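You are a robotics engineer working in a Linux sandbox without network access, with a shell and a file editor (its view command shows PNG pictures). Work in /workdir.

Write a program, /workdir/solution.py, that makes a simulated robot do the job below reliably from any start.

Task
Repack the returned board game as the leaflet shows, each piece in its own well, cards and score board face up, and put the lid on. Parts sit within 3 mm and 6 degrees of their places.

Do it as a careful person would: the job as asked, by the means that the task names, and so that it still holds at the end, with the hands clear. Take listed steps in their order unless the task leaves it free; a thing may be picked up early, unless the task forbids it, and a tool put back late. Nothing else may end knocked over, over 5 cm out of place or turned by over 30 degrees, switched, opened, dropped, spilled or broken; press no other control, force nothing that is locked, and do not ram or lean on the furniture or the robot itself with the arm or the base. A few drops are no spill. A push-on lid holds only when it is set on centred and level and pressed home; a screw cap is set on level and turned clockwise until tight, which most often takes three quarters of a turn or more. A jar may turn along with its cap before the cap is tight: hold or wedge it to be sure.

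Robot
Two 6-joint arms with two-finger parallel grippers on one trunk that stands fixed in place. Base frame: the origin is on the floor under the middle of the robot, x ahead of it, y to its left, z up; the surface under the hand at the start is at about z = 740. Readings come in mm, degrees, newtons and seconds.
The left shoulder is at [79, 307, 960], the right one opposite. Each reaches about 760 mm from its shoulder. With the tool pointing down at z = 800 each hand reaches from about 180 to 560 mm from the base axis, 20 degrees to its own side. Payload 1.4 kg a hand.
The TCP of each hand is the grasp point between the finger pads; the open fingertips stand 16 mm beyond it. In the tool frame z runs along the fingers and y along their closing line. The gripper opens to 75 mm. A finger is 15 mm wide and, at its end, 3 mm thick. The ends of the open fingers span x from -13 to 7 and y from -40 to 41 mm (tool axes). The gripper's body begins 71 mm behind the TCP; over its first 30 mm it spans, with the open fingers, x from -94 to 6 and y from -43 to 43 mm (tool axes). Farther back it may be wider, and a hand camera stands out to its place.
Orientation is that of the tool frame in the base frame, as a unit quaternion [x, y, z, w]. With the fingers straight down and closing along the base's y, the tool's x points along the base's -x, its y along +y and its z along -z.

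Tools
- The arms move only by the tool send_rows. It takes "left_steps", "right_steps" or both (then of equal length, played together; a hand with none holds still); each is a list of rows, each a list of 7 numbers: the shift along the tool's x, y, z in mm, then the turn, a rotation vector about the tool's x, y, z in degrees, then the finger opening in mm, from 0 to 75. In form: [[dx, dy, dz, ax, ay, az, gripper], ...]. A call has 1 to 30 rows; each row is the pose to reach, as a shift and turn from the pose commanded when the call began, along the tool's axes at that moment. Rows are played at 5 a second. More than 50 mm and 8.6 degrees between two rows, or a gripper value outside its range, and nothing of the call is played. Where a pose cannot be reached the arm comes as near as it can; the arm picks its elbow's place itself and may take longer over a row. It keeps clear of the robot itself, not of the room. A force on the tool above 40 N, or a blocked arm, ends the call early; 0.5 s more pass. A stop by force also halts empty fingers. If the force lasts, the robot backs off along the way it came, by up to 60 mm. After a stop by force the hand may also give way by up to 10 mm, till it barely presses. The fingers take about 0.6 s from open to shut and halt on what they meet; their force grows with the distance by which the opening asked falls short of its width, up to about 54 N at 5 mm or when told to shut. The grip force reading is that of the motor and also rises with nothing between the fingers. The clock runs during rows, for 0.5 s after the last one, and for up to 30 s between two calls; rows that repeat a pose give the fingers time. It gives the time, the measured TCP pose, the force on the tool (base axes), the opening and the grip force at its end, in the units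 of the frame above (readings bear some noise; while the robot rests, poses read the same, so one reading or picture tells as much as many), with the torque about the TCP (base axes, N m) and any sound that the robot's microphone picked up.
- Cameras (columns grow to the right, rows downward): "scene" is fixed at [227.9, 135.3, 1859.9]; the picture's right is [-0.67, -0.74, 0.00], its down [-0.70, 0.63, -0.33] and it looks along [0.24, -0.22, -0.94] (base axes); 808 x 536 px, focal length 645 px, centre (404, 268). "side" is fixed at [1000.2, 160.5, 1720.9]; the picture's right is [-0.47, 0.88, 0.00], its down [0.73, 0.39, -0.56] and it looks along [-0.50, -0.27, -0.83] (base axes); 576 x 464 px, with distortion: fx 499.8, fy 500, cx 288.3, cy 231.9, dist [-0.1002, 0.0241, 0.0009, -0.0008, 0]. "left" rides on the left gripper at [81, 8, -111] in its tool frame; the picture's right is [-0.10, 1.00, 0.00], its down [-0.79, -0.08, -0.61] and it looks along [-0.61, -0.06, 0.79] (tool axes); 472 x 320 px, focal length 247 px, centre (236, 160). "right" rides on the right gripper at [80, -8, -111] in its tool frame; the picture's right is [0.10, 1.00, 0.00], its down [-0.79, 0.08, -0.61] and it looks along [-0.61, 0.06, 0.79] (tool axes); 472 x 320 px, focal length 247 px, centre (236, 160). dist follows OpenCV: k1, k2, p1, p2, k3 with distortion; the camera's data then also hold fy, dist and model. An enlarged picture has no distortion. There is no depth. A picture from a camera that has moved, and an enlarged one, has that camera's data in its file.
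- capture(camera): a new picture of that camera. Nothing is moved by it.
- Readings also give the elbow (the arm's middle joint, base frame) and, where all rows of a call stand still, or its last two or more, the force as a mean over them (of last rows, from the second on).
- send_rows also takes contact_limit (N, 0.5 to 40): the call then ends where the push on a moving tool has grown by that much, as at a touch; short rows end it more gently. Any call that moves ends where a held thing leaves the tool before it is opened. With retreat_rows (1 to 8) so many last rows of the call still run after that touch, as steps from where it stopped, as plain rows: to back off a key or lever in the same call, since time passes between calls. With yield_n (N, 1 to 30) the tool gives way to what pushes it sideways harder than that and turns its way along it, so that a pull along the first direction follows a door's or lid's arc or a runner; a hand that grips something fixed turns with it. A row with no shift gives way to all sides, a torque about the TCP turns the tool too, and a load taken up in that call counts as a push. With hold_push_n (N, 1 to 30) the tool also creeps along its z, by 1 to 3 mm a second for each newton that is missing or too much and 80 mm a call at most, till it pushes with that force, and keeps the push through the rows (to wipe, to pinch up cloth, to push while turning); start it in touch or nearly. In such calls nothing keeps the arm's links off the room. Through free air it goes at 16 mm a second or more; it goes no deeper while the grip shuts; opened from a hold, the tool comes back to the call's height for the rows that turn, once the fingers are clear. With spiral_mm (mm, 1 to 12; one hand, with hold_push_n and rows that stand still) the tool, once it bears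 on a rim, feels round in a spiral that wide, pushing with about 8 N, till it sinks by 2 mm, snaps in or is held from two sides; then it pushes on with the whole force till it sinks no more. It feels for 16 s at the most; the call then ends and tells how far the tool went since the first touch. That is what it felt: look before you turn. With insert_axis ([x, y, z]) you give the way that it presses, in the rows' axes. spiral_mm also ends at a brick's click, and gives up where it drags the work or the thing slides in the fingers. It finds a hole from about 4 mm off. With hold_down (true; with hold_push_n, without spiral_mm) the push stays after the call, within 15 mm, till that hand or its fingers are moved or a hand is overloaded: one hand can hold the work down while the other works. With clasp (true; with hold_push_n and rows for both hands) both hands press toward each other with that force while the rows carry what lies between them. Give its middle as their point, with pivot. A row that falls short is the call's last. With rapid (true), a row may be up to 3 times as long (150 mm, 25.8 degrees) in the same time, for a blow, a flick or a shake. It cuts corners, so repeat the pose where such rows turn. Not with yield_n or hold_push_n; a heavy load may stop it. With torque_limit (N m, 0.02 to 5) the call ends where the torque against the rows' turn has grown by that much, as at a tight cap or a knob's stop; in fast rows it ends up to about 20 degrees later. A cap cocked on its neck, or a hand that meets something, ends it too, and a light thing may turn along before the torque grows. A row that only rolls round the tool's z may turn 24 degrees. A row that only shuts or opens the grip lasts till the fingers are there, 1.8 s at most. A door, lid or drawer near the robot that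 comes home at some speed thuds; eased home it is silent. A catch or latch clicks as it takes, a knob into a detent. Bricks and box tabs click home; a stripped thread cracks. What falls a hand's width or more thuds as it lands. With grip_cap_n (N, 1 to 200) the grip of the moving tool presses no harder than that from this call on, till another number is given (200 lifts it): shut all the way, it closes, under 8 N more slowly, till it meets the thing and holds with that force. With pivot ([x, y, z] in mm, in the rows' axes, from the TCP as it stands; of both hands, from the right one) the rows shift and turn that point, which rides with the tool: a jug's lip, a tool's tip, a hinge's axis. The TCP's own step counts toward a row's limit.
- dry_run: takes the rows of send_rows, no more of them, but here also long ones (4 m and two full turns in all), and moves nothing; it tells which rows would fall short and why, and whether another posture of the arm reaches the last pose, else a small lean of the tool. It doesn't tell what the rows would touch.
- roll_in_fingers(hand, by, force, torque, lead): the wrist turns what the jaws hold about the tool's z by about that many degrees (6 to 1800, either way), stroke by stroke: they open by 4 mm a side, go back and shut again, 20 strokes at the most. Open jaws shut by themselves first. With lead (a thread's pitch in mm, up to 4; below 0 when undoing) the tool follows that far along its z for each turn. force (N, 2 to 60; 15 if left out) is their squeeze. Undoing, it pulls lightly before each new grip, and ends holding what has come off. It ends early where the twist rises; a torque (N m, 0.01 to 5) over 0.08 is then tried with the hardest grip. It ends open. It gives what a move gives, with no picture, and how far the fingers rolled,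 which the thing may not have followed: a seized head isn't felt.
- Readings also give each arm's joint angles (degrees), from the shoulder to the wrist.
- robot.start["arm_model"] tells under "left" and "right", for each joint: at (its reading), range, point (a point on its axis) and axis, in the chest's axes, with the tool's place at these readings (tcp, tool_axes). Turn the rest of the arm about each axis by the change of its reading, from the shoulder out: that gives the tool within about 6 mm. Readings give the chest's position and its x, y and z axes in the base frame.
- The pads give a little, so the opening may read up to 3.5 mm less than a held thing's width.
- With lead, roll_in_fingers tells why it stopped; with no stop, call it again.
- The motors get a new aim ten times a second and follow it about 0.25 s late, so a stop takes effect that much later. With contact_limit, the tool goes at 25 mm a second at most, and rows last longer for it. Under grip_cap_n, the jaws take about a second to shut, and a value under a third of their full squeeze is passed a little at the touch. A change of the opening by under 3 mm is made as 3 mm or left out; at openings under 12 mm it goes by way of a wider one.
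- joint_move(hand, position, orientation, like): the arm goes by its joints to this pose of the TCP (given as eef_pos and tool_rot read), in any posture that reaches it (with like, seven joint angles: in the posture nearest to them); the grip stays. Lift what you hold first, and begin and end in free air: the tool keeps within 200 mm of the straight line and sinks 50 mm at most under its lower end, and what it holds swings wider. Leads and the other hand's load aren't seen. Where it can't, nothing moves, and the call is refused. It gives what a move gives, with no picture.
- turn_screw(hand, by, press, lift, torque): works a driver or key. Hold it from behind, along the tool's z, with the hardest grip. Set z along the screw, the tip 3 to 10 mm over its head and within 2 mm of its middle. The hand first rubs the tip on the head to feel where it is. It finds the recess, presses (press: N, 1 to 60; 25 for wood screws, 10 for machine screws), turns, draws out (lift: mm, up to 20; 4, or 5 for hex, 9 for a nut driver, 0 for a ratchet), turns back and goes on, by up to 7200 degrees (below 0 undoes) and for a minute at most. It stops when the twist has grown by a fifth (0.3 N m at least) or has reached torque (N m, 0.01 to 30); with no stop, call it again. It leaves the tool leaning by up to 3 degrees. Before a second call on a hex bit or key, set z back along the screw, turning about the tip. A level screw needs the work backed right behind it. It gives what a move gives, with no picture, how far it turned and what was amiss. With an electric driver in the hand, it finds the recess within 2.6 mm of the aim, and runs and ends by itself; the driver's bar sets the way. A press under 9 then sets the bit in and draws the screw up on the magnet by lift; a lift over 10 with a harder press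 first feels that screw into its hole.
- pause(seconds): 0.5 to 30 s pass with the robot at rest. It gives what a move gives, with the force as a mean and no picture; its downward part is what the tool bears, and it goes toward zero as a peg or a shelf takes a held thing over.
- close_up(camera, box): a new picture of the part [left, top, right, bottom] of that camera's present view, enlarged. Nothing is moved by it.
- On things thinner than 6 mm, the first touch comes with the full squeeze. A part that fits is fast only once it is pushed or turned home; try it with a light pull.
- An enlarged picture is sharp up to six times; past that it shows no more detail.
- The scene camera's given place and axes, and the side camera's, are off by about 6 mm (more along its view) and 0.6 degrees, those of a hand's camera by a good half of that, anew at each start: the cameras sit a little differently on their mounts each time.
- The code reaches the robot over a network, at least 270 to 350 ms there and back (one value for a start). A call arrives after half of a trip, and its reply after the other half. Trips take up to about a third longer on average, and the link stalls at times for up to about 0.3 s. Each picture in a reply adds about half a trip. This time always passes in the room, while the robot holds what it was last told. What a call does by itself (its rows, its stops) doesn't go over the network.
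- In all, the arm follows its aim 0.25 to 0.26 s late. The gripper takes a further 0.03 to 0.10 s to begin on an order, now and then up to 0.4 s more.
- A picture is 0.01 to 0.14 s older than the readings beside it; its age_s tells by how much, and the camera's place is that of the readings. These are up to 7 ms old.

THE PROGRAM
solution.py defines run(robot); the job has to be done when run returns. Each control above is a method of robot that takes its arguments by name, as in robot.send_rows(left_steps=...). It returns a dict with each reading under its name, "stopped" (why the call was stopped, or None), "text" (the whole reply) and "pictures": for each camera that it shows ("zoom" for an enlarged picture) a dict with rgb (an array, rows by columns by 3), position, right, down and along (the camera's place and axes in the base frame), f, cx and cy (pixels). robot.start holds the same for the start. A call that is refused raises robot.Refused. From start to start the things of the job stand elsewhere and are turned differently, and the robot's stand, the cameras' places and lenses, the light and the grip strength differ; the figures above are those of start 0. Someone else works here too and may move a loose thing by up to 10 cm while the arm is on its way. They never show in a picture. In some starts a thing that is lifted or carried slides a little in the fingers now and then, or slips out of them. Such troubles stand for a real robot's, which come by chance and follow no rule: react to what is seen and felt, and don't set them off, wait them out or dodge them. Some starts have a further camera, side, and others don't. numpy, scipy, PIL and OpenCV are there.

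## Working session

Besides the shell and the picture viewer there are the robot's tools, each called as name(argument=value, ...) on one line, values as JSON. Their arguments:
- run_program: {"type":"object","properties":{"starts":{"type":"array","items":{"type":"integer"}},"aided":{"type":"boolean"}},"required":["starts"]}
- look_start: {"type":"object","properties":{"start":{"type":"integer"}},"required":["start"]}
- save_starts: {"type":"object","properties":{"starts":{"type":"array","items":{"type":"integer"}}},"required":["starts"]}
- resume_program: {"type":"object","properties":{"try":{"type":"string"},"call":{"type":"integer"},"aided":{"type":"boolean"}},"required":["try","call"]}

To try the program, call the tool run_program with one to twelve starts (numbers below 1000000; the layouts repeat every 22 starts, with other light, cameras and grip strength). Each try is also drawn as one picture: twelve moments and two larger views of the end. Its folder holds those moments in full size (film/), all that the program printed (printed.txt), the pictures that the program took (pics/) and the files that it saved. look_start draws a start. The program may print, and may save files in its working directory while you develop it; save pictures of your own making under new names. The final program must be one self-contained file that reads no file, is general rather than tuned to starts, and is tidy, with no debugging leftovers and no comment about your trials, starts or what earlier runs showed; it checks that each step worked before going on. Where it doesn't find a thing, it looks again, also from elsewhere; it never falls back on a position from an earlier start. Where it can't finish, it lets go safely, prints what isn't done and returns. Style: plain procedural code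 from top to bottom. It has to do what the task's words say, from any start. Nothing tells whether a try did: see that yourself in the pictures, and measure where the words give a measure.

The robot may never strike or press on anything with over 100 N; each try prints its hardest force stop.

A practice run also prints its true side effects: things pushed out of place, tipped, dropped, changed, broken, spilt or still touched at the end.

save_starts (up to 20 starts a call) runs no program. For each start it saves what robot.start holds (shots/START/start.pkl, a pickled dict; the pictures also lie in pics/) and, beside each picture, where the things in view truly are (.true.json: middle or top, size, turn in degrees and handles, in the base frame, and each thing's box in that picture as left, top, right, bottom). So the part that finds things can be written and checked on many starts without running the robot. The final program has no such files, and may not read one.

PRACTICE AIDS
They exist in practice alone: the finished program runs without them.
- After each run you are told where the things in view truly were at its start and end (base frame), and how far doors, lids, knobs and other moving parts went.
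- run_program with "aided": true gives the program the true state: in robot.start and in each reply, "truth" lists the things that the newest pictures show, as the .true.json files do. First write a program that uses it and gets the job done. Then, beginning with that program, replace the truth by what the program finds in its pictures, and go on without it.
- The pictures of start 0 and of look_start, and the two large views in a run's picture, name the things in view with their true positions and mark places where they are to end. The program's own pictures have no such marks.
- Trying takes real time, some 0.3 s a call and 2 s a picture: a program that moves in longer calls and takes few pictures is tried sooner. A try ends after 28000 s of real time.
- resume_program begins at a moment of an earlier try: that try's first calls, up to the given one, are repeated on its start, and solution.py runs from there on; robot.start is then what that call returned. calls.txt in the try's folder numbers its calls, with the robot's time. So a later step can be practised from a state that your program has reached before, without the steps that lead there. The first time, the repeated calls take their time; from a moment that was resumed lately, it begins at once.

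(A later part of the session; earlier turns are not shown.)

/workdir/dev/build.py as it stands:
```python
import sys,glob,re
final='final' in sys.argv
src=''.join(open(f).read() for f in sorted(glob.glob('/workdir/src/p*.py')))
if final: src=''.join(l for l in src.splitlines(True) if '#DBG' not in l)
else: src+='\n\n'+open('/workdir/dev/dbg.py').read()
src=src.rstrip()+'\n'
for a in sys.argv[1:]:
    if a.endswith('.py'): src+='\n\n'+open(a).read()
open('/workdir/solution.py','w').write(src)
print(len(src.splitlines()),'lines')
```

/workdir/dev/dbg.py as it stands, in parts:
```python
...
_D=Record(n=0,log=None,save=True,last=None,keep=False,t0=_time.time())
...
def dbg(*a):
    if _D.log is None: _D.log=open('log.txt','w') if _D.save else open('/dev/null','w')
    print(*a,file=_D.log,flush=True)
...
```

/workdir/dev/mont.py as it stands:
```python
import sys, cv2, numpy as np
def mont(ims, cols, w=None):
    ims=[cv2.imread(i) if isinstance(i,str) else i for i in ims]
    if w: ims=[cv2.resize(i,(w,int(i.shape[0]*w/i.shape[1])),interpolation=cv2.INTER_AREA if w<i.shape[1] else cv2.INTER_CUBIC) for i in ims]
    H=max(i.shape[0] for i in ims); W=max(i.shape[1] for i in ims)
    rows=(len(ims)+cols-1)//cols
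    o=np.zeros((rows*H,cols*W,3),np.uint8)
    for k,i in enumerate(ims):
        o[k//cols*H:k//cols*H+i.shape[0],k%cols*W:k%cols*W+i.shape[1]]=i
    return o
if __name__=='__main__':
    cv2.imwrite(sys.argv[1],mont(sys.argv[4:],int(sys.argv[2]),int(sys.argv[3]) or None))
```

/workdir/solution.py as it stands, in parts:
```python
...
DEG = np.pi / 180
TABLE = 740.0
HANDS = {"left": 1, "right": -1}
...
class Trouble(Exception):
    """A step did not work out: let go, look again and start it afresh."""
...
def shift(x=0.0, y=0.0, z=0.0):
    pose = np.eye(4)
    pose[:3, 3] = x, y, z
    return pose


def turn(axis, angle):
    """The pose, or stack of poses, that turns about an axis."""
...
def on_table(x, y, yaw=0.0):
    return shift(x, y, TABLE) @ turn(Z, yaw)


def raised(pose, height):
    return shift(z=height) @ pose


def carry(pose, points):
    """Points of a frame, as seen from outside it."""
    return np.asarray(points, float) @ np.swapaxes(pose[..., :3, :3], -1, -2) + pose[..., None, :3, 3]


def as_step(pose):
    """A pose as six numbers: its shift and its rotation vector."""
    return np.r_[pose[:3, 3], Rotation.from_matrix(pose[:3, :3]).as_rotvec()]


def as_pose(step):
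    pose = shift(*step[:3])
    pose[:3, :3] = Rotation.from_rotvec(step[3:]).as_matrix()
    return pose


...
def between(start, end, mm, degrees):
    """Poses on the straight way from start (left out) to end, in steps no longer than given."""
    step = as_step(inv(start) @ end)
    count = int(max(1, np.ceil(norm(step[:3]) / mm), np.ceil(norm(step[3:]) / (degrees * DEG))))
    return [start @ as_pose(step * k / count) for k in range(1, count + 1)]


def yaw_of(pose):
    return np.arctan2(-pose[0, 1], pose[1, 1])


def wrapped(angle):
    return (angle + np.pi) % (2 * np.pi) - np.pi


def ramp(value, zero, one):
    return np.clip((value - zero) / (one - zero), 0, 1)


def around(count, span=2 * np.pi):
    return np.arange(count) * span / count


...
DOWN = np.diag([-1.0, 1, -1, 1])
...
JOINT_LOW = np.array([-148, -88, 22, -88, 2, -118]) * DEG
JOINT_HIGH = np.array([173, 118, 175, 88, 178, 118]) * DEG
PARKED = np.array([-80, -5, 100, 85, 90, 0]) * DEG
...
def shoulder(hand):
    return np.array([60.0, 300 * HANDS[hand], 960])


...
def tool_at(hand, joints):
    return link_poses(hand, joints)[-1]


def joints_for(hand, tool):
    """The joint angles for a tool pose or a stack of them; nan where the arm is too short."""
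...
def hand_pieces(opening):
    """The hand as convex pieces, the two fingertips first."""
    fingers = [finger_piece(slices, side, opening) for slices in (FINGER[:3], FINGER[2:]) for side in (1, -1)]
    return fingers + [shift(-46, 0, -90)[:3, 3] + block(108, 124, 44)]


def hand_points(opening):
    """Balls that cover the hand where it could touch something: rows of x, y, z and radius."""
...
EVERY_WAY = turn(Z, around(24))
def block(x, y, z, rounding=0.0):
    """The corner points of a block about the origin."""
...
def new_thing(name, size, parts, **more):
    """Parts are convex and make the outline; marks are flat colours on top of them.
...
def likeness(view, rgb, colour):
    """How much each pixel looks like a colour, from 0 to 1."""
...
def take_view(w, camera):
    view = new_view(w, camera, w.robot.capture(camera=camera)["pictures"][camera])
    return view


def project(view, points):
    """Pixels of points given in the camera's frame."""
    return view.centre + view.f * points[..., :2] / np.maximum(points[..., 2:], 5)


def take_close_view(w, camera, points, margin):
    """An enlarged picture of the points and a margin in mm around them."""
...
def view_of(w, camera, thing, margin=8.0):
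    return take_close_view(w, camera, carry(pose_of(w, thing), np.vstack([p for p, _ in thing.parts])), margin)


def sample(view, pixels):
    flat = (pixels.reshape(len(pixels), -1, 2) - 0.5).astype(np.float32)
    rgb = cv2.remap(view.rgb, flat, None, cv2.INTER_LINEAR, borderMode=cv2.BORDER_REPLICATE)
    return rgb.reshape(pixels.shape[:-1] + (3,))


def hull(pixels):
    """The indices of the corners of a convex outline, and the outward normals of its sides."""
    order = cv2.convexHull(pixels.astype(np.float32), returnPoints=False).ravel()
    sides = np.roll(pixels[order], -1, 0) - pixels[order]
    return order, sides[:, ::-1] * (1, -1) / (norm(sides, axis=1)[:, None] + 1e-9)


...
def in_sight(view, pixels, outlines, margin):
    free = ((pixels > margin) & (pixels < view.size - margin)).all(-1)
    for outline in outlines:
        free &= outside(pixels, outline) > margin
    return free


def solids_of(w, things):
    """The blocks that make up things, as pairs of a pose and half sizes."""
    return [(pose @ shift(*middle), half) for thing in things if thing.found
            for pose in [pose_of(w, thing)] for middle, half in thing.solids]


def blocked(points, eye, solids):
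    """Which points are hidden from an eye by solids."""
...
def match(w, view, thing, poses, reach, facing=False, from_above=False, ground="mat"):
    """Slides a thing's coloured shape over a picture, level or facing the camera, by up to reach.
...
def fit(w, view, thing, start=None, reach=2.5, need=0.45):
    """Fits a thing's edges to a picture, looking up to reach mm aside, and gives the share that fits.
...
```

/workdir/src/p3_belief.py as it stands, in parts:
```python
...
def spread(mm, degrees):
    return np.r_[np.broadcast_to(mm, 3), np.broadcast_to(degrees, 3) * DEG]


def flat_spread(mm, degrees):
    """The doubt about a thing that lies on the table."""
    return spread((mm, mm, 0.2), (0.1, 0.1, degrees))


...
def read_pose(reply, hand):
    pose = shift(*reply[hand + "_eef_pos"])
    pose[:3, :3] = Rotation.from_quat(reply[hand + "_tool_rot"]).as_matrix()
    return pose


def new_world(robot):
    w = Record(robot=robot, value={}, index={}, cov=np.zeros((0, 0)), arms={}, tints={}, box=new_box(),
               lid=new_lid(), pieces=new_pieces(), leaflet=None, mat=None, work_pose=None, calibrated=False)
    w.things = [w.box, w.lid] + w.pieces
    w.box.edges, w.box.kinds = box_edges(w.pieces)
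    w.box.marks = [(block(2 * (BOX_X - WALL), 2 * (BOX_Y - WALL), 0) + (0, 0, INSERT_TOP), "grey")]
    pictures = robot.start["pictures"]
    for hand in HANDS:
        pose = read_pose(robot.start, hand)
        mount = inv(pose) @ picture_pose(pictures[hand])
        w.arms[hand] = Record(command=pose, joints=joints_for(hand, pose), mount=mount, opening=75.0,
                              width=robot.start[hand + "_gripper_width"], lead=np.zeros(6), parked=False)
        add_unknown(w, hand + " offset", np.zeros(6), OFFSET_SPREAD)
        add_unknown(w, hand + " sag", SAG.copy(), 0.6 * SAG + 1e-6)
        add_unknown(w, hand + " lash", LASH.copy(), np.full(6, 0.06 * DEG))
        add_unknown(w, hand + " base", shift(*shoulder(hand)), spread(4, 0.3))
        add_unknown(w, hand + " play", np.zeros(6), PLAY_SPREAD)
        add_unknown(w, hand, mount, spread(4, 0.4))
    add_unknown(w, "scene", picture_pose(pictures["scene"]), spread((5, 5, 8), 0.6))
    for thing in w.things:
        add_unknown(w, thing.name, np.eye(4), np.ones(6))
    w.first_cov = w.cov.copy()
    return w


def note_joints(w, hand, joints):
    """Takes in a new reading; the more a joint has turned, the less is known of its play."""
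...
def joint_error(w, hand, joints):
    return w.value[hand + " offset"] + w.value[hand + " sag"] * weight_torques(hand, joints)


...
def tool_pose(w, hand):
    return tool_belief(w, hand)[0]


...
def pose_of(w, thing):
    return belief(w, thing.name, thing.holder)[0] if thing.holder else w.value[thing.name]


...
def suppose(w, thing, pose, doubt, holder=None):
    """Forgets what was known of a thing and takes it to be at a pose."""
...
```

```bash
cd /workdir/src; sed -i 's/shift(\*shoulder(hand)), spread(4, 0.3))/shift(*shoulder(hand)), spread(4, 0.5))/' p3_belief.py
cat > p5_motion.py <<'EOF'
# ---------------------------------------------------------------- keeping clear

TABLE_SOLID = (shift(500, 0, TABLE - 100), np.array([2000.0, 2000, 100]))
STAND_SOLID = (shift(0, 0, 800), np.array([125.0, 420, 120]))


def obstacles(w, but=()):
    things = [thing for thing in w.things if not thing.holder and not any(thing is other for other in but)]
    return [TABLE_SOLID, STAND_SOLID] + solids_of(w, things) + ([w.leaflet] if w.leaflet else [])


def gaps(points, solid):
    """How far points lie outside a solid; below 0 inside it."""
    pose, half = solid
    beyond = np.abs((points - pose[:3, 3]) @ pose[:3, :3]) - half
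    return norm(np.maximum(beyond, 0), axis=-1) + np.minimum(beyond.max(-1), 0)


def clearance(poses, balls, solids):
    """For each pose, the least gap between the balls that ride on it and the solids."""
    points = carry(poses, balls[:, :3])
    middle = points.reshape(-1, 3).mean(0)
    size = norm(points - middle, axis=-1).max() + 100
    least = np.full(points.shape[:-2], 50.0)
    for solid in solids:
        if gaps(middle, solid) < size:
            least = np.minimum(least, (gaps(points, solid) - balls[:, 3]).min(-1))
    return least


def footprint(thing, spacing=8.0):
    """Points round the waist of a thing's bounding block, as balls of no size."""
    half, level = thing.size / 2, 10.0 if thing.name == "box" else 0.0
    xs, ys, zs = (np.linspace(-h, h, int(2 * h / spacing) + 2) for h in half)
    if thing.size[2] > thing.size[0]:
        return np.array([(x, y, z, 0) for x in xs[[0, -1]] for y in ys[[0, -1]] for z in zs])
    return np.array([(x, y, level, 0) for x in xs for y in ys if x in xs[[0, -1]] or y in ys[[0, -1]]])


def carried_balls(w, hand):
    """The hand and what it holds."""
    balls = [hand_points(w.arms[hand].width)]
    for thing in w.things:
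        if thing.holder == hand:
            waist = footprint(thing, 20)
            balls.append(np.c_[carry(w.value[thing.name], waist[:, :3]), waist[:, 3] + thing.size.min()])
    return np.vstack(balls)


# ---------------------------------------------------------------- moving

def true_joints(w, hand, tool):
    return joints_for(hand, shift(*shoulder(hand)) @ inv(w.value[hand + " base"]) @ tool)


def strain(w, hand, tools):
    """How awkward tool poses are for the arm: 0 if easy, inf if out of its reach."""
    joints = true_joints(w, hand, tools) - w.value[hand + " offset"]
    margin = np.nan_to_num(np.minimum(joints - JOINT_LOW, JOINT_HIGH - joints), nan=-1) / DEG
    return np.where(margin.min(-1) > 4, (ramp(margin, (20, 15, 30, 15, 20, 20), 4) ** 2).sum(-1), np.inf)


def joints_to_command(w, hand, tool):
    """The joint angles to ask for, so that the tool truly comes to a pose."""
    joints = true_joints(w, hand, tool)
    if not np.isfinite(joints).all():
        raise Trouble("a pose is out of the %s hand's reach" % hand)
    return joints - joint_error(w, hand, joints)


def note_reply(w, reply):
    for hand, arm in w.arms.items():
        joints = joints_for(hand, read_pose(reply, hand))
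        note_joints(w, hand, joints if np.isfinite(joints).all() else arm.joints)
        arm.width, arm.force = reply[hand + "_gripper_width"], np.array(reply[hand + "_wrist_force"])


def play(w, paths, **options):
    """Leads one hand, or both together, through lists of joint angles."""
    if any(((np.array(path) < JOINT_LOW - 8 * DEG * (np.arange(6) == 2)) | (np.array(path) > JOINT_HIGH)).any()
           or not np.isfinite(path).all() for path in paths.values()):
        raise Trouble("a way leads out of reach")
    for first in range(0, len(next(iter(paths.values()))), 30):
        rows = {}
        for hand, path in paths.items():
            arm = w.arms[hand]
            poses = [tool_at(hand, joints) for joints in path[first:first + 30]]
            rows[hand + "_steps"] = [(as_step(inv(arm.command) @ pose) / spread(1, 1)).tolist() + [arm.opening]
                                     for pose in poses]
            arm.planned, arm.parked = poses[-1], False
        try:
            reply = w.robot.send_rows(**rows, **options)
        except w.robot.Refused as refusal:
            raise Trouble("a move was refused: %s" % refusal)
        note_reply(w, reply)
        for hand in paths:
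            w.arms[hand].command = read_pose(reply, hand) if reply["stopped"] else w.arms[hand].planned
        dbg_play(w, paths, reply)  #DBG
        if reply["stopped"]:
            raise Trouble("a move was stopped: %s" % reply["stopped"])


def commanded_joints(w, hand):
    joints = joints_for(hand, w.arms[hand].command)
    return joints if np.isfinite(joints).all() else w.arms[hand].joints


def joint_way(hand, start, end, back=0.0):
    """Joint angles from start to end that ease in and out, with the shoulder drawn back on the way."""
    bow = np.array([0, -back, 0, 0, 0, 0])
    count = 1
    while True:
        share = np.linspace(0, 1, count + 1)[:, None]
        share = 0.5 * share + 0.25 * (1 - np.cos(np.pi * share))
        way = start + (end - start) * share + bow * np.sin(np.pi * share)
        poses = np.array([tool_at(hand, joints) for joints in way])
        steps = np.array([as_step(step) for step in inv(poses[:-1]) @ poses[1:]])
        excess = max(norm(steps[:, :3], axis=1).max() / 45, norm(steps[:, 3:], axis=1).max() / (8.2 * DEG))
        if excess <= 1:
            return list(way[1:]), poses[1:]
        count = max(count + 1, int(count * excess))


def swing(w, hand, joints, hold=2):
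    """Goes to joint angles through free air."""
    balls, solids = carried_balls(w, hand), obstacles(w)
    ways = []
    for back in np.array([0, 4, 8, 14, 22, 32]) * DEG:
        way, poses = joint_way(hand, commanded_joints(w, hand), joints, back)
        gap = clearance(np.array([tool_pose(w, hand)] + list(poses)), balls, solids)
        ways.append((gap.min() - 20 * back, way))
        if gap.min() >= min(30, gap[0] - 3, gap[-1] - 3):
            break
    else:
        way = max(ways, key=lambda pair: pair[0])[1]
    play(w, {hand: way + way[-1:] * hold})


def travel(w, hand, tool, hold=2):
    swing(w, hand, joints_to_command(w, hand, tool), hold)


def slide(w, hand, tool, mm=15.0, hold=1):
    """Goes in a straight line to a pose."""
    start = commanded_joints(w, hand)
    start = w.value[hand + " base"] @ shift(*-shoulder(hand)) @ tool_at(hand, start + joint_error(w, hand, start))
    way = [joints_to_command(w, hand, pose) for pose in between(start, tool, mm, 5)]
    play(w, {hand: way + way[-1:] * hold})


def nudge(w, targets, mm=2.0, hold=1):
    """Moves hands by what they lack of their targets, so that sag and friction are made up for."""
    starts = {hand: tool_pose(w, hand) for hand in targets}
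    count = max(len(between(starts[hand], targets[hand], mm, 2)) for hand in targets)
    paths = {}
    for hand, start in starts.items():
        bias, step = commanded_joints(w, hand) - true_joints(w, hand, start), as_step(inv(start) @ targets[hand])
        way = [true_joints(w, hand, start @ as_pose(step * k / count)) + bias for k in range(1, count + 1)]
        paths[hand] = way + way[-1:] * hold
    play(w, paths)


def set_fingers(w, hand, opening, hold=1, **options):
    w.arms[hand].opening = float(np.clip(opening, 0, 75))
    play(w, {hand: [commanded_joints(w, hand)] * (1 + hold)}, **options)


def rise(w, hand, height=95.0):
    """Lifts the hand until all that it carries is that high above the table, or as far as it reaches."""
    tool, balls = tool_pose(w, hand), carried_balls(w, hand)
    lack = TABLE + height - (carry(tool, balls[:, :3])[:, 2] - balls[:, 3]).min()
    for lift in np.arange(lack, 0, -10):
        for target in (raised(tool, lift), shift(-0.3 * lift, 0, lift) @ tool):
            if np.isfinite(strain(w, hand, target)):
                return slide(w, hand, target, 22, 0)


def park(w, hand):
    """Swings an arm out of the way and out of the scene camera's view."""
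    arm, pose = w.arms[hand], tool_at(hand, PARKED)
    if arm.parked:
        return
    if w.overview:
        rise(w, hand)
        swing(w, hand, PARKED, 0)
    try:
        note_reply(w, w.robot.joint_move(hand=hand, position=pose[:3, 3].tolist(),
                                         orientation=Rotation.from_matrix(pose[:3, :3]).as_quat().tolist()))
        arm.command = pose
    except w.robot.Refused:
        swing(w, hand, PARKED)
    arm.parked = True


def viewpoints(w, hand, point, distances, leans=(0,), margin=35):
    """Tool poses from which the hand's camera sees a point, with their costs."""
    mount, away = w.value[hand], point - shoulder(hand)
    bearings = np.arctan2(away[1], away[0]) + np.arange(-90, 91, 15) * DEG
    tilts = np.array([-25, -12, 0, 12, 25, 38])
    axes = (turn(Z, bearings)[:, None, None] @ turn(Y, -tilts * DEG)[:, None] @ turn(X, np.array(leans) * DEG)
            @ DOWN).reshape(-1, 4, 4)
    tools = np.concatenate([shift(*point) @ axes @ shift(*-carry(mount, [(0, -0.17 * d, d)])[0]) for d in distances])
    cost = strain(w, hand, tools) + (1 + (tools @ mount)[:, 2, 2]) * 2
    tools, cost = tools[np.isfinite(cost)], cost[np.isfinite(cost)]
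    if len(tools):
        solids = obstacles(w)
        free = clearance(tools, carried_balls(w, hand)[::3], solids) > margin
        free &= ~blocked((tools @ mount)[:, :3, 3], point, [s for s in solids if gaps(point, s) > 1])
        tools, cost = tools[free], cost[free]
    return tools, cost


def go_and_see(w, hand, point, distances, like=None):
    """Takes the hand's camera to where it sees a point, if possible in a posture like a given one."""
    tools, cost = viewpoints(w, hand, point, distances)
    if not len(tools):
        return False
    like = w.arms[hand].joints if like is None else true_joints(w, hand, like)
    rise(w, hand, 60)
    travel(w, hand, tools[np.argmin(cost + norm(true_joints(w, hand, tools) - like, axis=1))], 3)
    return True


EOF
cat > p6_search.py <<'EOF'
# ---------------------------------------------------------------- finding the things

WORK_MIDDLE, WORK_HALF = np.array([490.0, 0]), np.array([370.0, 640])
LOOKOUTS = (("left", 560, 280), ("left", 330, 330), ("right", 600, -330), ("right", 330, -300),
            ("left", 420, 20), ("right", 640, -20), ("left", 700, 420))


def lying_ways(thing, rest, place, fineness):
    """Poses of a thing at rest at a place, turned every way that makes a difference."""
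    upright = rest[2, 2] > 0.99
    if upright and len(thing.turns) >= len(EVERY_WAY):
        return on_table(*place[:2]) @ rest[None]
    span = 2 * np.pi / (len(thing.turns) if upright else 1)
    step = min(fineness / thing.size.max(), 15 * DEG)
    return on_table(*place[:2]) @ turn(Z, around(int(span / step), span)) @ rest


def is_taken(w, place):
    """Whether a thing that has been found already stands at a place."""
    return any(gaps(np.r_[place[:2], pose[2, 3]], (pose, half)) < 4
               for pose, half in solids_of(w, [thing for thing in w.things if not thing.holder]))


def best_match(w, view, thing, rest, near, reach):
    """The score and the pose of a thing at rest within reach of a pose."""
    if thing.size.max() > 100:
        poses = shift(*near[:3, 3]) @ turn(Z, np.arange(-8, 9, 2) * DEG) @ shift(*-near[:3, 3]) @ near
    else:
        poses = lying_ways(thing, rest, near[:3, 3], 6)
    return match(w, view, thing, poses, reach)[0]


def rest_of(thing, pose):
    """The way of lying on the table that is most like a pose."""
    return min(thing.rests, key=lambda rest: abs(abs(rest[2, 2]) - abs(pose[2, 2])))


def settle_on(w, view, thing, pose):
    """Takes a thing to lie at a matched pose and fits its edges; the box is tried both ways round."""
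    if thing is w.box:
        shares = []
        for way in pose @ turn(Z, around(2)):
            suppose(w, thing, way, flat_spread(6, 3))
            shares.append(fit(w, view, thing, reach=5, need=2))
        pose = pose @ turn(Z, np.pi * np.argmax(shares))
    suppose(w, thing, pose, flat_spread(20, 10))
    share = fit(w, view, thing, reach=4 if thing.size.max() > 100 else 2.5, need=0.3)
    if share < 0.3:
        suppose(w, thing, pose, flat_spread(5, 4))
    return share


def search(w, view, wanted):
    """Looks for things all over a picture, and takes a closer look at each likely place."""
    hints = [(score, thing, rest, pose) for thing in wanted for rest in thing.rests
             for score, pose in match(w, view, thing, lying_ways(thing, rest, WORK_MIDDLE, 20), WORK_HALF, from_above=True)
             if score > 0.25]
    hints.sort(key=lambda hint: -hint[0] - hint[1].size.max() / 500)
    tried = []
    for _, thing, _, pose in hints:
        place = pose[:3, 3]
        if thing.found or is_taken(w, place) or any(thing is other and norm(place - at) < 12 for other, at in tried):
            continue
        rivals = [(other, rest, near) for _, other, rest, near in hints if not other.found
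                  and norm(near[:2, 3] - place[:2]) < 12 and (other.size.max() > 100) == (thing.size.max() > 100)]
        tried += [(other, place) for other, _, _ in rivals]
        close = take_close_view(w, view.camera, carry(pose, block(*thing.size)), 30)
        (score, pose), winner = max(((best_match(w, close, other, rest, near, 14), other) for other, rest, near in rivals),
                                    key=lambda result: result[0][0])
        dbg("search", view.camera, thing.name, place, "->", winner.name, round(score, 2), [(o.name, round(best_match(w, close, o, r, n, 14)[0], 2)) for o, r, n in rivals])  #DBG
        if score > (0.4 if winner.size.max() > 100 else 0.56) and not is_taken(w, pose[:3, 3]):
            settle_on(w, close, winner, pose)


def table_colours(w, points):
    """The colours that the last overview shows at points of the table, and whether it shows them."""
    pixels = project(w.overview, carry(inv(w.value["scene"]), np.c_[points, np.full(len(points), TABLE)]))
    return sample(w.overview, pixels[None])[0], in_sight(w.overview, pixels, [], 1)


def find_leaflet(w):
    """Marks off the leaflet's stand: the large pale patch at the far side of the table."""
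    grid = np.stack(np.meshgrid(np.arange(620, 900, 5.0), np.arange(-560, 560, 5.0), indexing="ij"), -1)
    rgb, seen = table_colours(w, grid.reshape(-1, 2))
    paper = (likeness(w.overview, rgb, "grey") > 0.5) & seen
    for pose, half in solids_of(w, w.things):
        paper &= gaps(np.c_[grid.reshape(-1, 2), np.full(len(rgb), pose[2, 3])], (pose, half)) > 8
    paper = cv2.morphologyEx(paper.reshape(grid.shape[:2]).astype(np.uint8), cv2.MORPH_OPEN, np.ones((2, 2), np.uint8))
    count, labels, stats, _ = cv2.connectedComponentsWithStats(paper)
    w.leaflet = shift(870, 0, TABLE + 150), np.array([150.0, 400, 150])
    if count > 1 and stats[1:, cv2.CC_STAT_AREA].max() > 300:
        sheet = labels == 1 + stats[1:, cv2.CC_STAT_AREA].argmax()
        front = grid[sheet.argmax(0), np.arange(sheet.shape[1])][sheet.any(0)]
        slants = np.tan(np.arange(-25, 26) * DEG)
        slant = slants[np.argmin([np.mean(x - x.min()) for x in front[:, 0] - slants[:, None] * front[:, 1]])]
        axes = turn(Z, -np.arctan(slant))
        local = front @ axes[:2, :2]
        edge = np.percentile(local[:, 0], 20)
        low, high = local[local[:, 0] < edge + 40, 1].min(), local[local[:, 0] < edge + 40, 1].max()
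        w.leaflet = axes @ shift(edge + 146, (low + high) / 2, TABLE + 150), np.array([150, (high - low) / 2 + 8, 150])


def still_there(w, thing):
    """Whether the overview shows something other than mat where a thing should lie."""
    pose, view = pose_of(w, thing), w.overview
    top = thing.parts[0][0]
    outline = project(view, carry(inv(w.value["scene"]) @ pose, top))
    outline = outline[hull(outline)[0]]
    inside = np.vstack([outline.mean(0) + share * (outline - outline.mean(0)) for share in (0.3, 0.55, 0.8)])
    if not in_sight(view, inside, [], 1).all():
        return True
    mat = likeness(view, sample(view, inside[None]), "mat").mean()
    dbg("  there", thing.name, round(float(mat), 2)) if mat > 0.1 else None  #DBG
    return mat < (0.15 if thing.size.max() > 100 else 0.45)


def survey(w):
    """Parks the arms, checks that the loose things are where they were, and looks for those that are not."""
    for hand in HANDS:
        park(w, hand)
    w.overview = take_view(w, "scene")
    loose = [thing for thing in w.things if not thing.packed]
    for thing in loose:
        thing.found = thing.found and still_there(w, thing)
    search(w, w.overview, [thing for thing in loose if not thing.found])
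    if w.leaflet is None:
        find_leaflet(w)
    if not w.calibrated and w.box.found:
        calibrate(w)
    for hand, x, y in LOOKOUTS:
        if all(thing.found for thing in loose):
            break
        park(w, other_hand(hand))
        if go_and_see(w, hand, np.array([x, y, TABLE]), (400, 460)):
            search(w, take_view(w, hand), [thing for thing in loose if not thing.found])
    follow_box(w)


def other_hand(hand):
    return "left" if hand == "right" else "right"


def follow_box(w):
    """Keeps the packed pieces with the box."""
    for piece in w.pieces:
        if piece.packed:
            suppose(w, piece, pose_of(w, w.box) @ piece.seat, spread(1, 2))


# ---------------------------------------------------------------- measuring the robot's own errors

def fingertips(w, hand):
    pieces = hand_pieces(w.arms[hand].width)
    return new_thing(None, (40, 40, 40), list(zip(pieces[:4], ("dark", "dark", None, None))), holder=hand)


def fit_fingertips(w, view, hand, first):
    """Finds where the camera sits on the hand, from the fingertips in its picture."""
    tips = fingertips(w, hand)
    start = match(w, view, tips, [tool_pose(w, hand)], 12, facing=True, ground="any")[0][1] if first else None
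    return fit(w, view, tips, start, 2.0)


def calibrate(w):
    """Looks at the box from several postures of each arm, and at the fingertips."""
    views = []
    for hand in HANDS:
        middle = pose_of(w, w.box)[:3, 3] + (0, 0, 30)
        tools, cost = viewpoints(w, hand, middle, (270, 330, 400), (-18, 0, 18), 48)
        if not len(tools):
            continue
        joints = true_joints(w, hand, tools) * (2, 1, 1, 1, 1.5, 0.6)
        chosen = [int(np.argmin(cost))]
        while len(chosen) < 6:
            chosen.append(int(np.argmax(norm(joints[:, None] - joints[chosen], axis=2).min(1) - 0.4 * cost)))
        for k in chosen[:1] + sorted(chosen[1:], key=lambda k: joints[k, 5]):
            travel(w, hand, tools[k], 3)
            view = take_view(w, hand)
            score, start = best_match(w, view, w.box, np.eye(4), pose_of(w, w.box), 45)
            if score > 0.2 and fit(w, view, w.box, start, 7, 0.6) >= 0.6:
                views.append((view, w.arms[hand].lead))
        park(w, hand)
    if len(views) < 4:
        w.box.found = False
        raise Trouble("the hands do not see the box where it was")
    # The first fits began far from the truth, so the same pictures are weighed once more.
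    known = {thing.name: pose_of(w, thing) for thing in w.things if thing.found}
    w.cov = w.first_cov.copy()
    for thing in w.things:
        if thing.found:
            suppose(w, thing, known[thing.name], flat_spread(10, 3))
    for view, lead in views:
        note_joints(w, view.camera, view.joints)
        w.arms[view.camera].lead = lead
        fit(w, view, w.box, reach=5, need=0.6)
    for hand in HANDS:
        note_joints(w, hand, PARKED)
        measure_fingers(w, hand)
    fit(w, view_of(w, "scene", w.box, 20), w.box, reach=6, need=0.6)
    w.calibrated = True


def measure_fingers(w, hand):
    for y in (300, 200, 400):
        travel(w, hand, on_table(330, y * HANDS[hand]) @ shift(z=170) @ DOWN)
        shares = []
        for opening in (30, 70):
            set_fingers(w, hand, opening, 3)
            view = take_close_view(w, hand, carry(tool_pose(w, hand), np.vstack(hand_pieces(opening)[:2])), 8)
            shares.append(fit_fingertips(w, view, hand, not shares))
        if min(shares) > 0.5:
            break
    park(w, hand)


EOF
sed -i 's/leaflet=None, mat=None, work_pose=None/leaflet=None, overview=None, work_pose=None/' p3_belief.py
cat >> ../dev/dbg.py <<'EOF'
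def dbg_play(w,paths,reply):
    for h in paths:
        e=as_step(inv(w.arms[h].command)@read_pose(reply,h))
        if reply['stopped'] or norm(e[:3])>6 or 'short' in reply['text']: dbg('  play',h,'t=%.0f'%reply['clock'],'err',w.arms[h].command[:3,:3]@e[:3],'F',reply[h+'_wrist_force'],reply['stopped'],reply['text'][:200] if 'short' in reply['text'] else '')
def dbg_state(w):
    for h in HANDS: dbg(h,'off',w.value[h+' offset']/DEG,'base',as_step(shift(*-shoulder(h))@w.value[h+' base'])/spread(1,1),'mount',w.value[h][:3,3],'given',w.arms[h].mount[:3,3])
    for t in w.things: dbg('   ',t.name,t.found and (pose_of(w,t)[:3,3],round(yaw_of(pose_of(w,t))/DEG,1),round(pose_of(w,t)[2,2],2)),'packed' if t.packed else '')
    dbg('leaflet',w.leaflet and (w.leaflet[0][:3,3],yaw_of(w.leaflet[0])/DEG,w.leaflet[1]))
EOF
cat > ../dev/run_a.py <<'EOF'
def run(robot):
    w=new_world(robot); _D.keep=True
    survey(w); dbg_state(w); dbg('real',_time.time()-_D.t0)
    for t in w.pieces+[w.lid]:
        if not t.found: continue
        p=pose_of(w,t)[:3,3]; h=min(HANDS,key=lambda h:norm(p-shoulder(h))); park(w,other_hand(h))
        tools,cost=viewpoints(w,h,p,(200,240,280) if t.size.max()<100 else (260,320),margin=20)
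        if not len(tools): dbg('no view',t.name); continue
        for k in (np.argmin(cost),np.argmin(cost-4*(1+(tools@w.value[h])[:,2,2]))):
            rise(w,h,60); travel(w,h,tools[k],3)
            view=view_of(w,h,t,14); sc,st=best_match(w,view,t,t.rests[0],pose_of(w,t),14); dbg('match',t.name,round(sc,2),st[:3,3]-pose_of(w,t)[:3,3])
            suppose(w,t,st,flat_spread(10,5)); fit(w,view,t)
    dbg_state(w); dbg('real',_time.time()-_D.t0)
EOF
cd ..; python dev/build.py dev/run_a.py; cat > dev/o3.py <<'EOF'
import sys,pickle,time; sys.path[:0]=['/workdir','/workdir/dev']
from solution import *
import solution as S
from mont import mont
S._D.save=False
LAY=pickle.load(open('dev/layouts.pkl','rb')); TC=pickle.load(open('dev/truecam.pkl','rb'))
class Fake:
    def __init__(s,st): s.start=st; s.n=0
    def capture(s,camera): return s.start
    def close_up(s,camera,box):
        c=s.start['pictures'][camera]; H,W=c['rgb'].shape[:2]; k=W/(box[2]-box[0]); s.n+=1
        M=np.array([[k,0,(.5-box[0])*k-.5],[0,k,(.5-box[1])*k-.5]])
        return {'pictures':{'zoom':{**c,'rgb':cv2.warpAffine(c['rgb'],M,(W,H),flags=cv2.INTER_CUBIC),'f':c['f']*k,'cx':(c['cx']-box[0])*k,'cy':(c['cy']-box[1])*k}}}
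ims=[]
for s in map(int,sys.argv[1:]):
    st=pickle.load(open(f'shots/{s}/start.pkl','rb')); w=new_world(Fake(st)); w.value['scene']=TC[s,'scene'][0]; t0=time.time()
    w.overview=take_view(w,'scene'); search(w,w.overview,w.things); find_leaflet(w)
    out=[]
    for t in w.things:
        key={'cards':'pack'}.get(t.name.split()[-1],t.name.split()[-1])
        if not t.found: out.append('MISS '+t.name); continue
        p=pose_of(w,t); tr=min([x for x in LAY[s%22] if key in x['name']],key=lambda x:norm(x['centre'][:2]-p[:2,3]))
        d=norm(tr['centre'][:2]-p[:2,3]); n=len(t.turns); a=0 if n>4 else abs(wrapped((yaw_of(p)-tr['yaw']*DEG)*n))/n/DEG
        if d>5 or a>5 or p[2,2]<.9: out.append('%s d%.0f a%.0f z%.1f'%(t.name,d,a,p[2,2]))
    print(s,'zooms',w.robot.n,'%.1fs'%(time.time()-t0),out,'leaf',np.round(w.leaflet[0][:2,3]-(150,0)),round(yaw_of(w.leaflet[0])/DEG),round(w.leaflet[1][1]))
EOF
python dev/o3.py $(seq 0 39)
```

```text
1281 lines
0 zooms 25 11.5s ['box d6 a0 z1.0', 'lid d6 a0 z1.0', 'purple cards d6 a0 z1.0', 'tub d6 a0 z1.0', 'MISS timer', 'MISS first die', 'MISS second die', 'green pawn d5 a0 z1.0', 'MISS red pawn', 'yellow pawn d6 a0 z1.0', 'score board d6 a0 z1.0'] leaf [ 724. -191.] 2 228
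1 zooms 18 10.9s ['box d8 a0 z1.0', 'orange cards d9 a0 z1.0', 'purple cards d5 a2 z1.0', 'MISS tub', 'MISS first die', 'MISS second die', 'green pawn d9 a0 z1.0', 'MISS red pawn', 'blue pawn d8 a0 z1.0', 'MISS yellow pawn', 'score board d9 a0 z1.0'] leaf [733. -43.] 1 228
2 zooms 24 9.0s ['MISS lid', 'orange cards d621 a75 z1.0', 'MISS tub', 'MISS first die', 'MISS second die', 'MISS red pawn', 'MISS score board'] leaf [ 739. -100.] -1 225
3 zooms 21 9.6s ['box d7 a0 z1.0', 'orange cards d5 a1 z1.0', 'purple cards d8 a1 z1.0', 'tub d6 a0 z1.0', 'timer d8 a0 z1.0', 'MISS first die', 'MISS second die', 'green pawn d7 a0 z1.0', 'MISS red pawn', 'blue pawn d6 a0 z1.0', 'MISS yellow pawn', 'score board d7 a1 z1.0'] leaf [726.  55.] 0 233
4 zooms 23 8.2s ['MISS lid', 'MISS orange cards', 'MISS first die', 'MISS second die', 'MISS score board'] leaf [ 659. -216.] -20 269
5 zooms 26 10.5s ['box d10 a1 z1.0', 'lid d10 a0 z1.0', 'orange cards d9 a1 z1.0', 'purple cards d10 a2 z1.0', 'tub d9 a0 z1.0', 'MISS timer', 'MISS first die', 'MISS second die', 'green pawn d9 a0 z1.0', 'MISS red pawn', 'blue pawn d10 a0 z1.0', 'MISS yellow pawn', 'MISS score board'] leaf [722. 135.] 4 226
6 zooms 39 13.2s ['box d28 a1 z1.0', 'lid d32 a1 z1.0', 'MISS orange cards', 'MISS purple cards', 'MISS tub', 'MISS timer', 'MISS first die', 'MISS second die', 'MISS green pawn', 'MISS red pawn', 'MISS blue pawn', 'MISS yellow pawn', 'score board d19 a0 z1.0'] leaf [760. -96.] 1 230
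7 zooms 24 9.2s ['box d11 a0 z1.0', 'orange cards d10 a0 z1.0', 'MISS purple cards', 'tub d6 a0 z1.0', 'timer d6 a0 z1.0', 'MISS first die', 'MISS second die', 'green pawn d10 a0 z1.0', 'MISS red pawn', 'blue pawn d10 a0 z1.0', 'yellow pawn d11 a0 z1.0', 'MISS score board'] leaf [721. -90.] 0 223
8 zooms 28 12.2s ['box d22 a0 z1.0', 'lid d15 a2 z1.0', 'orange cards d22 a0 z1.0', 'purple cards d21 a0 z1.0', 'MISS tub', 'MISS timer', 'first die d463 a18 z1.0', 'MISS second die', 'green pawn d20 a0 z1.0', 'MISS red pawn', 'blue pawn d21 a0 z1.0', 'yellow pawn d21 a0 z1.0', 'MISS score board'] leaf [ 715. -117.] -2 225
9 zooms 35 15.3s ['box d33 a0 z1.0', 'lid d18 a1 z1.0', 'MISS orange cards', 'MISS purple cards', 'MISS tub', 'MISS timer', 'MISS first die', 'MISS second die', 'MISS green pawn', 'MISS red pawn', 'MISS blue pawn', 'MISS yellow pawn', 'MISS score board'] leaf [718.  -3.] 1 223
10 zooms 24 9.8s ['box d12 a0 z1.0', 'lid d16 a2 z1.0', 'orange cards d9 a0 z1.0', 'purple cards d19 a1 z1.0', 'tub d14 a0 z1.0', 'timer d11 a0 z1.0', 'MISS first die', 'MISS second die', 'green pawn d12 a0 z1.0', 'MISS red pawn', 'blue pawn d11 a0 z1.0', 'MISS yellow pawn', 'MISS score board'] leaf [721. -42.] 0 226
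11 zooms 23 10.4s ['box d14 a0 z1.0', 'lid d16 a0 z1.0', 'MISS orange cards', 'MISS purple cards', 'MISS tub', 'timer d345 a0 z0.0', 'MISS first die', 'MISS second die', 'MISS green pawn', 'MISS red pawn', 'blue pawn d13 a0 z1.0', 'yellow pawn d14 a0 z1.0', 'score board d14 a0 z1.0'] leaf [731.  -5.] 0 223
12 zooms 37 12.7s ['box d17 a0 z1.0', 'lid d22 a0 z1.0', 'MISS orange cards', 'purple cards d17 a0 z1.0', 'MISS tub', 'MISS timer', 'MISS first die', 'MISS second die', 'green pawn d17 a0 z1.0', 'MISS red pawn', 'blue pawn d16 a0 z1.0', 'MISS yellow pawn', 'MISS score board'] leaf [741. -68.] 0 226
13 zooms 32 12.5s ['box d11 a0 z1.0', 'lid d11 a0 z1.0', 'orange cards d11 a0 z1.0', 'purple cards d11 a0 z1.0', 'MISS tub', 'MISS timer', 'MISS first die', 'MISS second die', 'green pawn d9 a0 z1.0', 'MISS red pawn', 'MISS blue pawn', 'MISS yellow pawn', 'score board d15 a0 z1.0'] leaf [715. -34.] -4 222
14 zooms 15 8.1s ['box d8 a0 z1.0', 'lid d8 a0 z1.0', 'orange cards d8 a0 z1.0', 'purple cards d11 a0 z1.0', 'tub d10 a0 z1.0', 'timer d9 a0 z1.0', 'MISS first die', 'MISS second die', 'green pawn d10 a0 z1.0', 'red pawn d9 a0 z1.0', 'blue pawn d8 a0 z1.0', 'yellow pawn d10 a0 z1.0', 'score board d10 a1 z1.0'] leaf [703. 149.] 1 231
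15 zooms 16 8.9s ['timer d5 a0 z1.0', 'MISS first die', 'MISS second die', 'green pawn d6 a0 z1.0', 'blue pawn d6 a0 z1.0', 'MISS yellow pawn'] leaf [726.  90.] 0 228
16 zooms 24 12.1s ['box d9 a0 z1.0', 'lid d7 a0 z1.0', 'MISS orange cards', 'MISS purple cards', 'tub d11 a0 z1.0', 'MISS timer', 'MISS first die', 'MISS second die', 'green pawn d8 a0 z1.0', 'MISS red pawn', 'blue pawn d11 a0 z1.0', 'yellow pawn d10 a0 z1.0', 'score board d11 a0 z1.0'] leaf [718. -85.] -4 226
17 zooms 17 8.8s ['box d16 a0 z1.0', 'orange cards d5 a0 z1.0', 'purple cards d8 a0 z1.0', 'tub d6 a0 z1.0', 'MISS first die', 'MISS second die', 'green pawn d5 a0 z1.0', 'MISS red pawn', 'blue pawn d5 a0 z1.0', 'yellow pawn d5 a0 z1.0'] leaf [736. -58.] 0 226
18 zooms 24 10.0s ['orange cards d5 a2 z1.0', 'purple cards d10 a1 z1.0', 'tub d7 a0 z1.0', 'timer d5 a0 z1.0', 'MISS first die', 'MISS second die', 'green pawn d5 a0 z1.0', 'MISS red pawn', 'MISS blue pawn', 'MISS yellow pawn', 'score board d5 a0 z1.0'] leaf [718. -74.] -4 232
19 zooms 26 11.0s ['MISS timer', 'MISS first die', 'MISS second die', 'green pawn d6 a0 z1.0', 'MISS red pawn', 'blue pawn d6 a0 z1.0', 'yellow pawn d7 a0 z1.0', 'MISS score board'] leaf [736. -72.] 0 226
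20 zooms 32 11.7s ['box d6 a0 z1.0', 'lid d7 a0 z1.0', 'orange cards d7 a1 z1.0', 'MISS purple cards', 'tub d6 a0 z1.0', 'MISS timer', 'MISS first die', 'MISS second die', 'green pawn d7 a0 z1.0', 'MISS red pawn', 'blue pawn d6 a0 z1.0', 'MISS yellow pawn', 'score board d7 a0 z1.0'] leaf [ 727. -140.] 2 224
21 zooms 20 10.7s ['box d15 a0 z1.0', 'lid d14 a0 z1.0', 'orange cards d16 a0 z1.0', 'purple cards d16 a0 z1.0', 'tub d14 a0 z1.0', 'timer d14 a0 z1.0', 'MISS first die', 'MISS second die', 'green pawn d15 a0 z1.0', 'MISS red pawn', 'blue pawn d14 a0 z1.0', 'MISS yellow pawn', 'MISS score board'] leaf [757.  10.] -2 223
22 zooms 21 10.3s ['box d7 a0 z1.0', 'lid d8 a0 z1.0', 'orange cards d7 a0 z1.0', 'purple cards d8 a0 z1.0', 'tub d6 a0 z1.0', 'MISS timer', 'MISS first die', 'MISS second die', 'green pawn d7 a0 z1.0', 'MISS red pawn', 'blue pawn d6 a0 z1.0', 'yellow pawn d6 a0 z1.0', 'score board d8 a1 z1.0'] leaf [ 720. -193.] 2 226
23 zooms 41 15.0s ['box d41 a0 z1.0', 'lid d55 a1 z1.0', 'MISS orange cards', 'MISS purple cards', 'MISS tub', 'MISS timer', 'MISS first die', 'MISS second die', 'MISS green pawn', 'MISS red pawn', 'MISS blue pawn', 'MISS yellow pawn', 'MISS score board'] leaf [749. -88.] 1 233
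24 zooms 36 15.0s ['box d30 a0 z1.0', 'lid d36 a1 z1.0', 'MISS orange cards', 'MISS purple cards', 'MISS tub', 'MISS timer', 'MISS first die', 'MISS second die', 'MISS green pawn', 'MISS red pawn', 'MISS blue pawn', 'MISS yellow pawn', 'score board d24 a0 z1.0'] leaf [ 733. -137.] -1 233
25 zooms 22 9.6s ['box d9 a0 z1.0', 'lid d6 a0 z1.0', 'orange cards d8 a0 z1.0', 'MISS purple cards', 'tub d8 a0 z1.0', 'timer d9 a0 z1.0', 'MISS first die', 'MISS second die', 'green pawn d8 a0 z1.0', 'MISS red pawn', 'blue pawn d8 a0 z1.0', 'yellow pawn d9 a0 z1.0', 'score board d10 a0 z1.0'] leaf [726.  62.] 0 226
26 zooms 27 11.8s ['box d278 a32 z1.0', 'MISS orange cards', 'purple cards d14 a0 z1.0', 'tub d14 a0 z1.0', 'MISS timer', 'MISS first die', 'MISS second die', 'green pawn d18 a0 z-0.1', 'MISS red pawn', 'MISS blue pawn', 'MISS yellow pawn', 'score board d13 a0 z1.0'] leaf [ 731. -112.] 0 226
27 zooms 29 12.2s ['box d18 a1 z1.0', 'lid d10 a2 z1.0', 'orange cards d17 a1 z1.0', 'purple cards d18 a2 z1.0', 'tub d16 a0 z1.0', 'MISS timer', 'MISS first die', 'MISS second die', 'green pawn d13 a0 z-0.1', 'MISS red pawn', 'MISS blue pawn', 'MISS yellow pawn', 'score board d18 a0 z1.0'] leaf [718. 139.] 3 227
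28 zooms 18 8.7s ['box d12 a1 z1.0', 'lid d12 a1 z1.0', 'orange cards d13 a0 z1.0', 'purple cards d15 a0 z1.0', 'tub d14 a0 z1.0', 'timer d14 a0 z1.0', 'MISS first die', 'MISS second die', 'green pawn d13 a0 z1.0', 'MISS red pawn', 'MISS blue pawn', 'MISS yellow pawn', 'score board d12 a0 z1.0'] leaf [746. -90.] 0 223
29 zooms 21 9.6s ['box d13 a0 z1.0', 'lid d12 a0 z1.0', 'orange cards d13 a3 z1.0', 'purple cards d16 a0 z1.0', 'tub d14 a0 z1.0', 'timer d12 a0 z1.0', 'MISS first die', 'MISS second die', 'green pawn d14 a0 z1.0', 'MISS red pawn', 'blue pawn d14 a0 z1.0', 'MISS yellow pawn', 'MISS score board'] leaf [726. -80.] 0 228
30 zooms 37 14.6s ['box d24 a0 z1.0', 'lid d17 a6 z1.0', 'MISS orange cards', 'MISS purple cards', 'MISS tub', 'MISS timer', 'MISS first die', 'MISS second die', 'MISS green pawn', 'MISS red pawn', 'MISS blue pawn', 'yellow pawn d23 a0 z1.0', 'MISS score board'] leaf [ 713. -130.] -1 225
31 zooms 24 12.1s ['box d10 a0 z1.0', 'lid d8 a0 z1.0', 'orange cards d11 a0 z1.0', 'purple cards d11 a1 z1.0', 'tub d11 a0 z1.0', 'MISS timer', 'MISS first die', 'MISS second die', 'green pawn d12 a0 z1.0', 'MISS red pawn', 'blue pawn d12 a0 z1.0', 'MISS yellow pawn', 'score board d10 a0 z1.0'] leaf [731.  38.] 0 226
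32 zooms 25 12.5s ['box d9 a0 z1.0', 'lid d10 a1 z1.0', 'orange cards d6 a0 z1.0', 'MISS purple cards', 'MISS tub', 'MISS timer', 'MISS first die', 'MISS second die', 'green pawn d9 a0 z1.0', 'MISS red pawn', 'blue pawn d8 a0 z1.0', 'yellow pawn d10 a0 z1.0', 'score board d10 a0 z1.0'] leaf [721. -45.] 0 223
33 zooms 24 11.0s ['box d15 a0 z1.0', 'lid d13 a0 z1.0', 'MISS orange cards', 'purple cards d15 a1 z1.0', 'tub d16 a0 z1.0', 'MISS timer', 'MISS first die', 'MISS second die', 'green pawn d16 a0 z1.0', 'MISS red pawn', 'blue pawn d16 a0 z1.0', 'yellow pawn d15 a0 z1.0', 'score board d16 a0 z1.0'] leaf [719.   3.] -1 223
34 zooms 29 11.3s ['box d11 a0 z1.0', 'lid d10 a0 z1.0', 'orange cards d11 a0 z1.0', 'purple cards d12 a3 z1.0', 'tub d11 a0 z1.0', 'MISS timer', 'MISS first die', 'MISS second die', 'green pawn d9 a0 z-0.1', 'MISS red pawn', 'blue pawn d11 a0 z1.0', 'MISS yellow pawn', 'score board d12 a0 z1.0'] leaf [726. -60.] 0 223
35 zooms 30 15.9s ['box d5 a0 z1.0', 'lid d6 a1 z1.0', 'orange cards d6 a0 z1.0', 'MISS purple cards', 'tub d6 a0 z1.0', 'MISS timer', 'MISS first die', 'MISS second die', 'MISS green pawn', 'MISS red pawn', 'MISS blue pawn', 'MISS yellow pawn', 'score board d5 a0 z1.0'] leaf [726. -11.] -4 227
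36 zooms 15 10.2s ['orange cards d8 a4 z1.0', 'purple cards d7 a0 z1.0', 'tub d7 a0 z1.0', 'timer d164 a0 z0.0', 'MISS first die', 'MISS second die', 'MISS green pawn', 'MISS yellow pawn'] leaf [708. 145.] 1 226
37 zooms 22 11.2s ['box d10 a0 z1.0', 'lid d11 a0 z1.0', 'orange cards d7 a0 z1.0', 'MISS purple cards', 'MISS tub', 'timer d59 a0 z0.0', 'MISS first die', 'MISS second die', 'green pawn d10 a0 z-0.1', 'MISS red pawn', 'blue pawn d9 a0 z1.0', 'yellow pawn d9 a0 z1.0', 'score board d11 a0 z1.0'] leaf [724.  88.] -1 223
38 zooms 22 11.6s ['lid d241 a164 z1.0', 'MISS first die', 'MISS second die', 'MISS red pawn', 'MISS blue pawn', 'yellow pawn d3 a0 z-0.1'] leaf [ 716. -137.] -4 255
39 zooms 17 9.2s ['box d11 a6 z1.0', 'lid d15 a0 z1.0', 'orange cards d14 a0 z1.0', 'purple cards d15 a2 z1.0', 'tub d15 a0 z1.0', 'timer d16 a0 z1.0', 'MISS first die', 'MISS second die', 'green pawn d13 a0 z1.0', 'MISS red pawn', 'blue pawn d13 a0 z1.0', 'yellow pawn d14 a0 z1.0', 'score board d15 a0 z1.0'] leaf [721. -65.] 0 223
```

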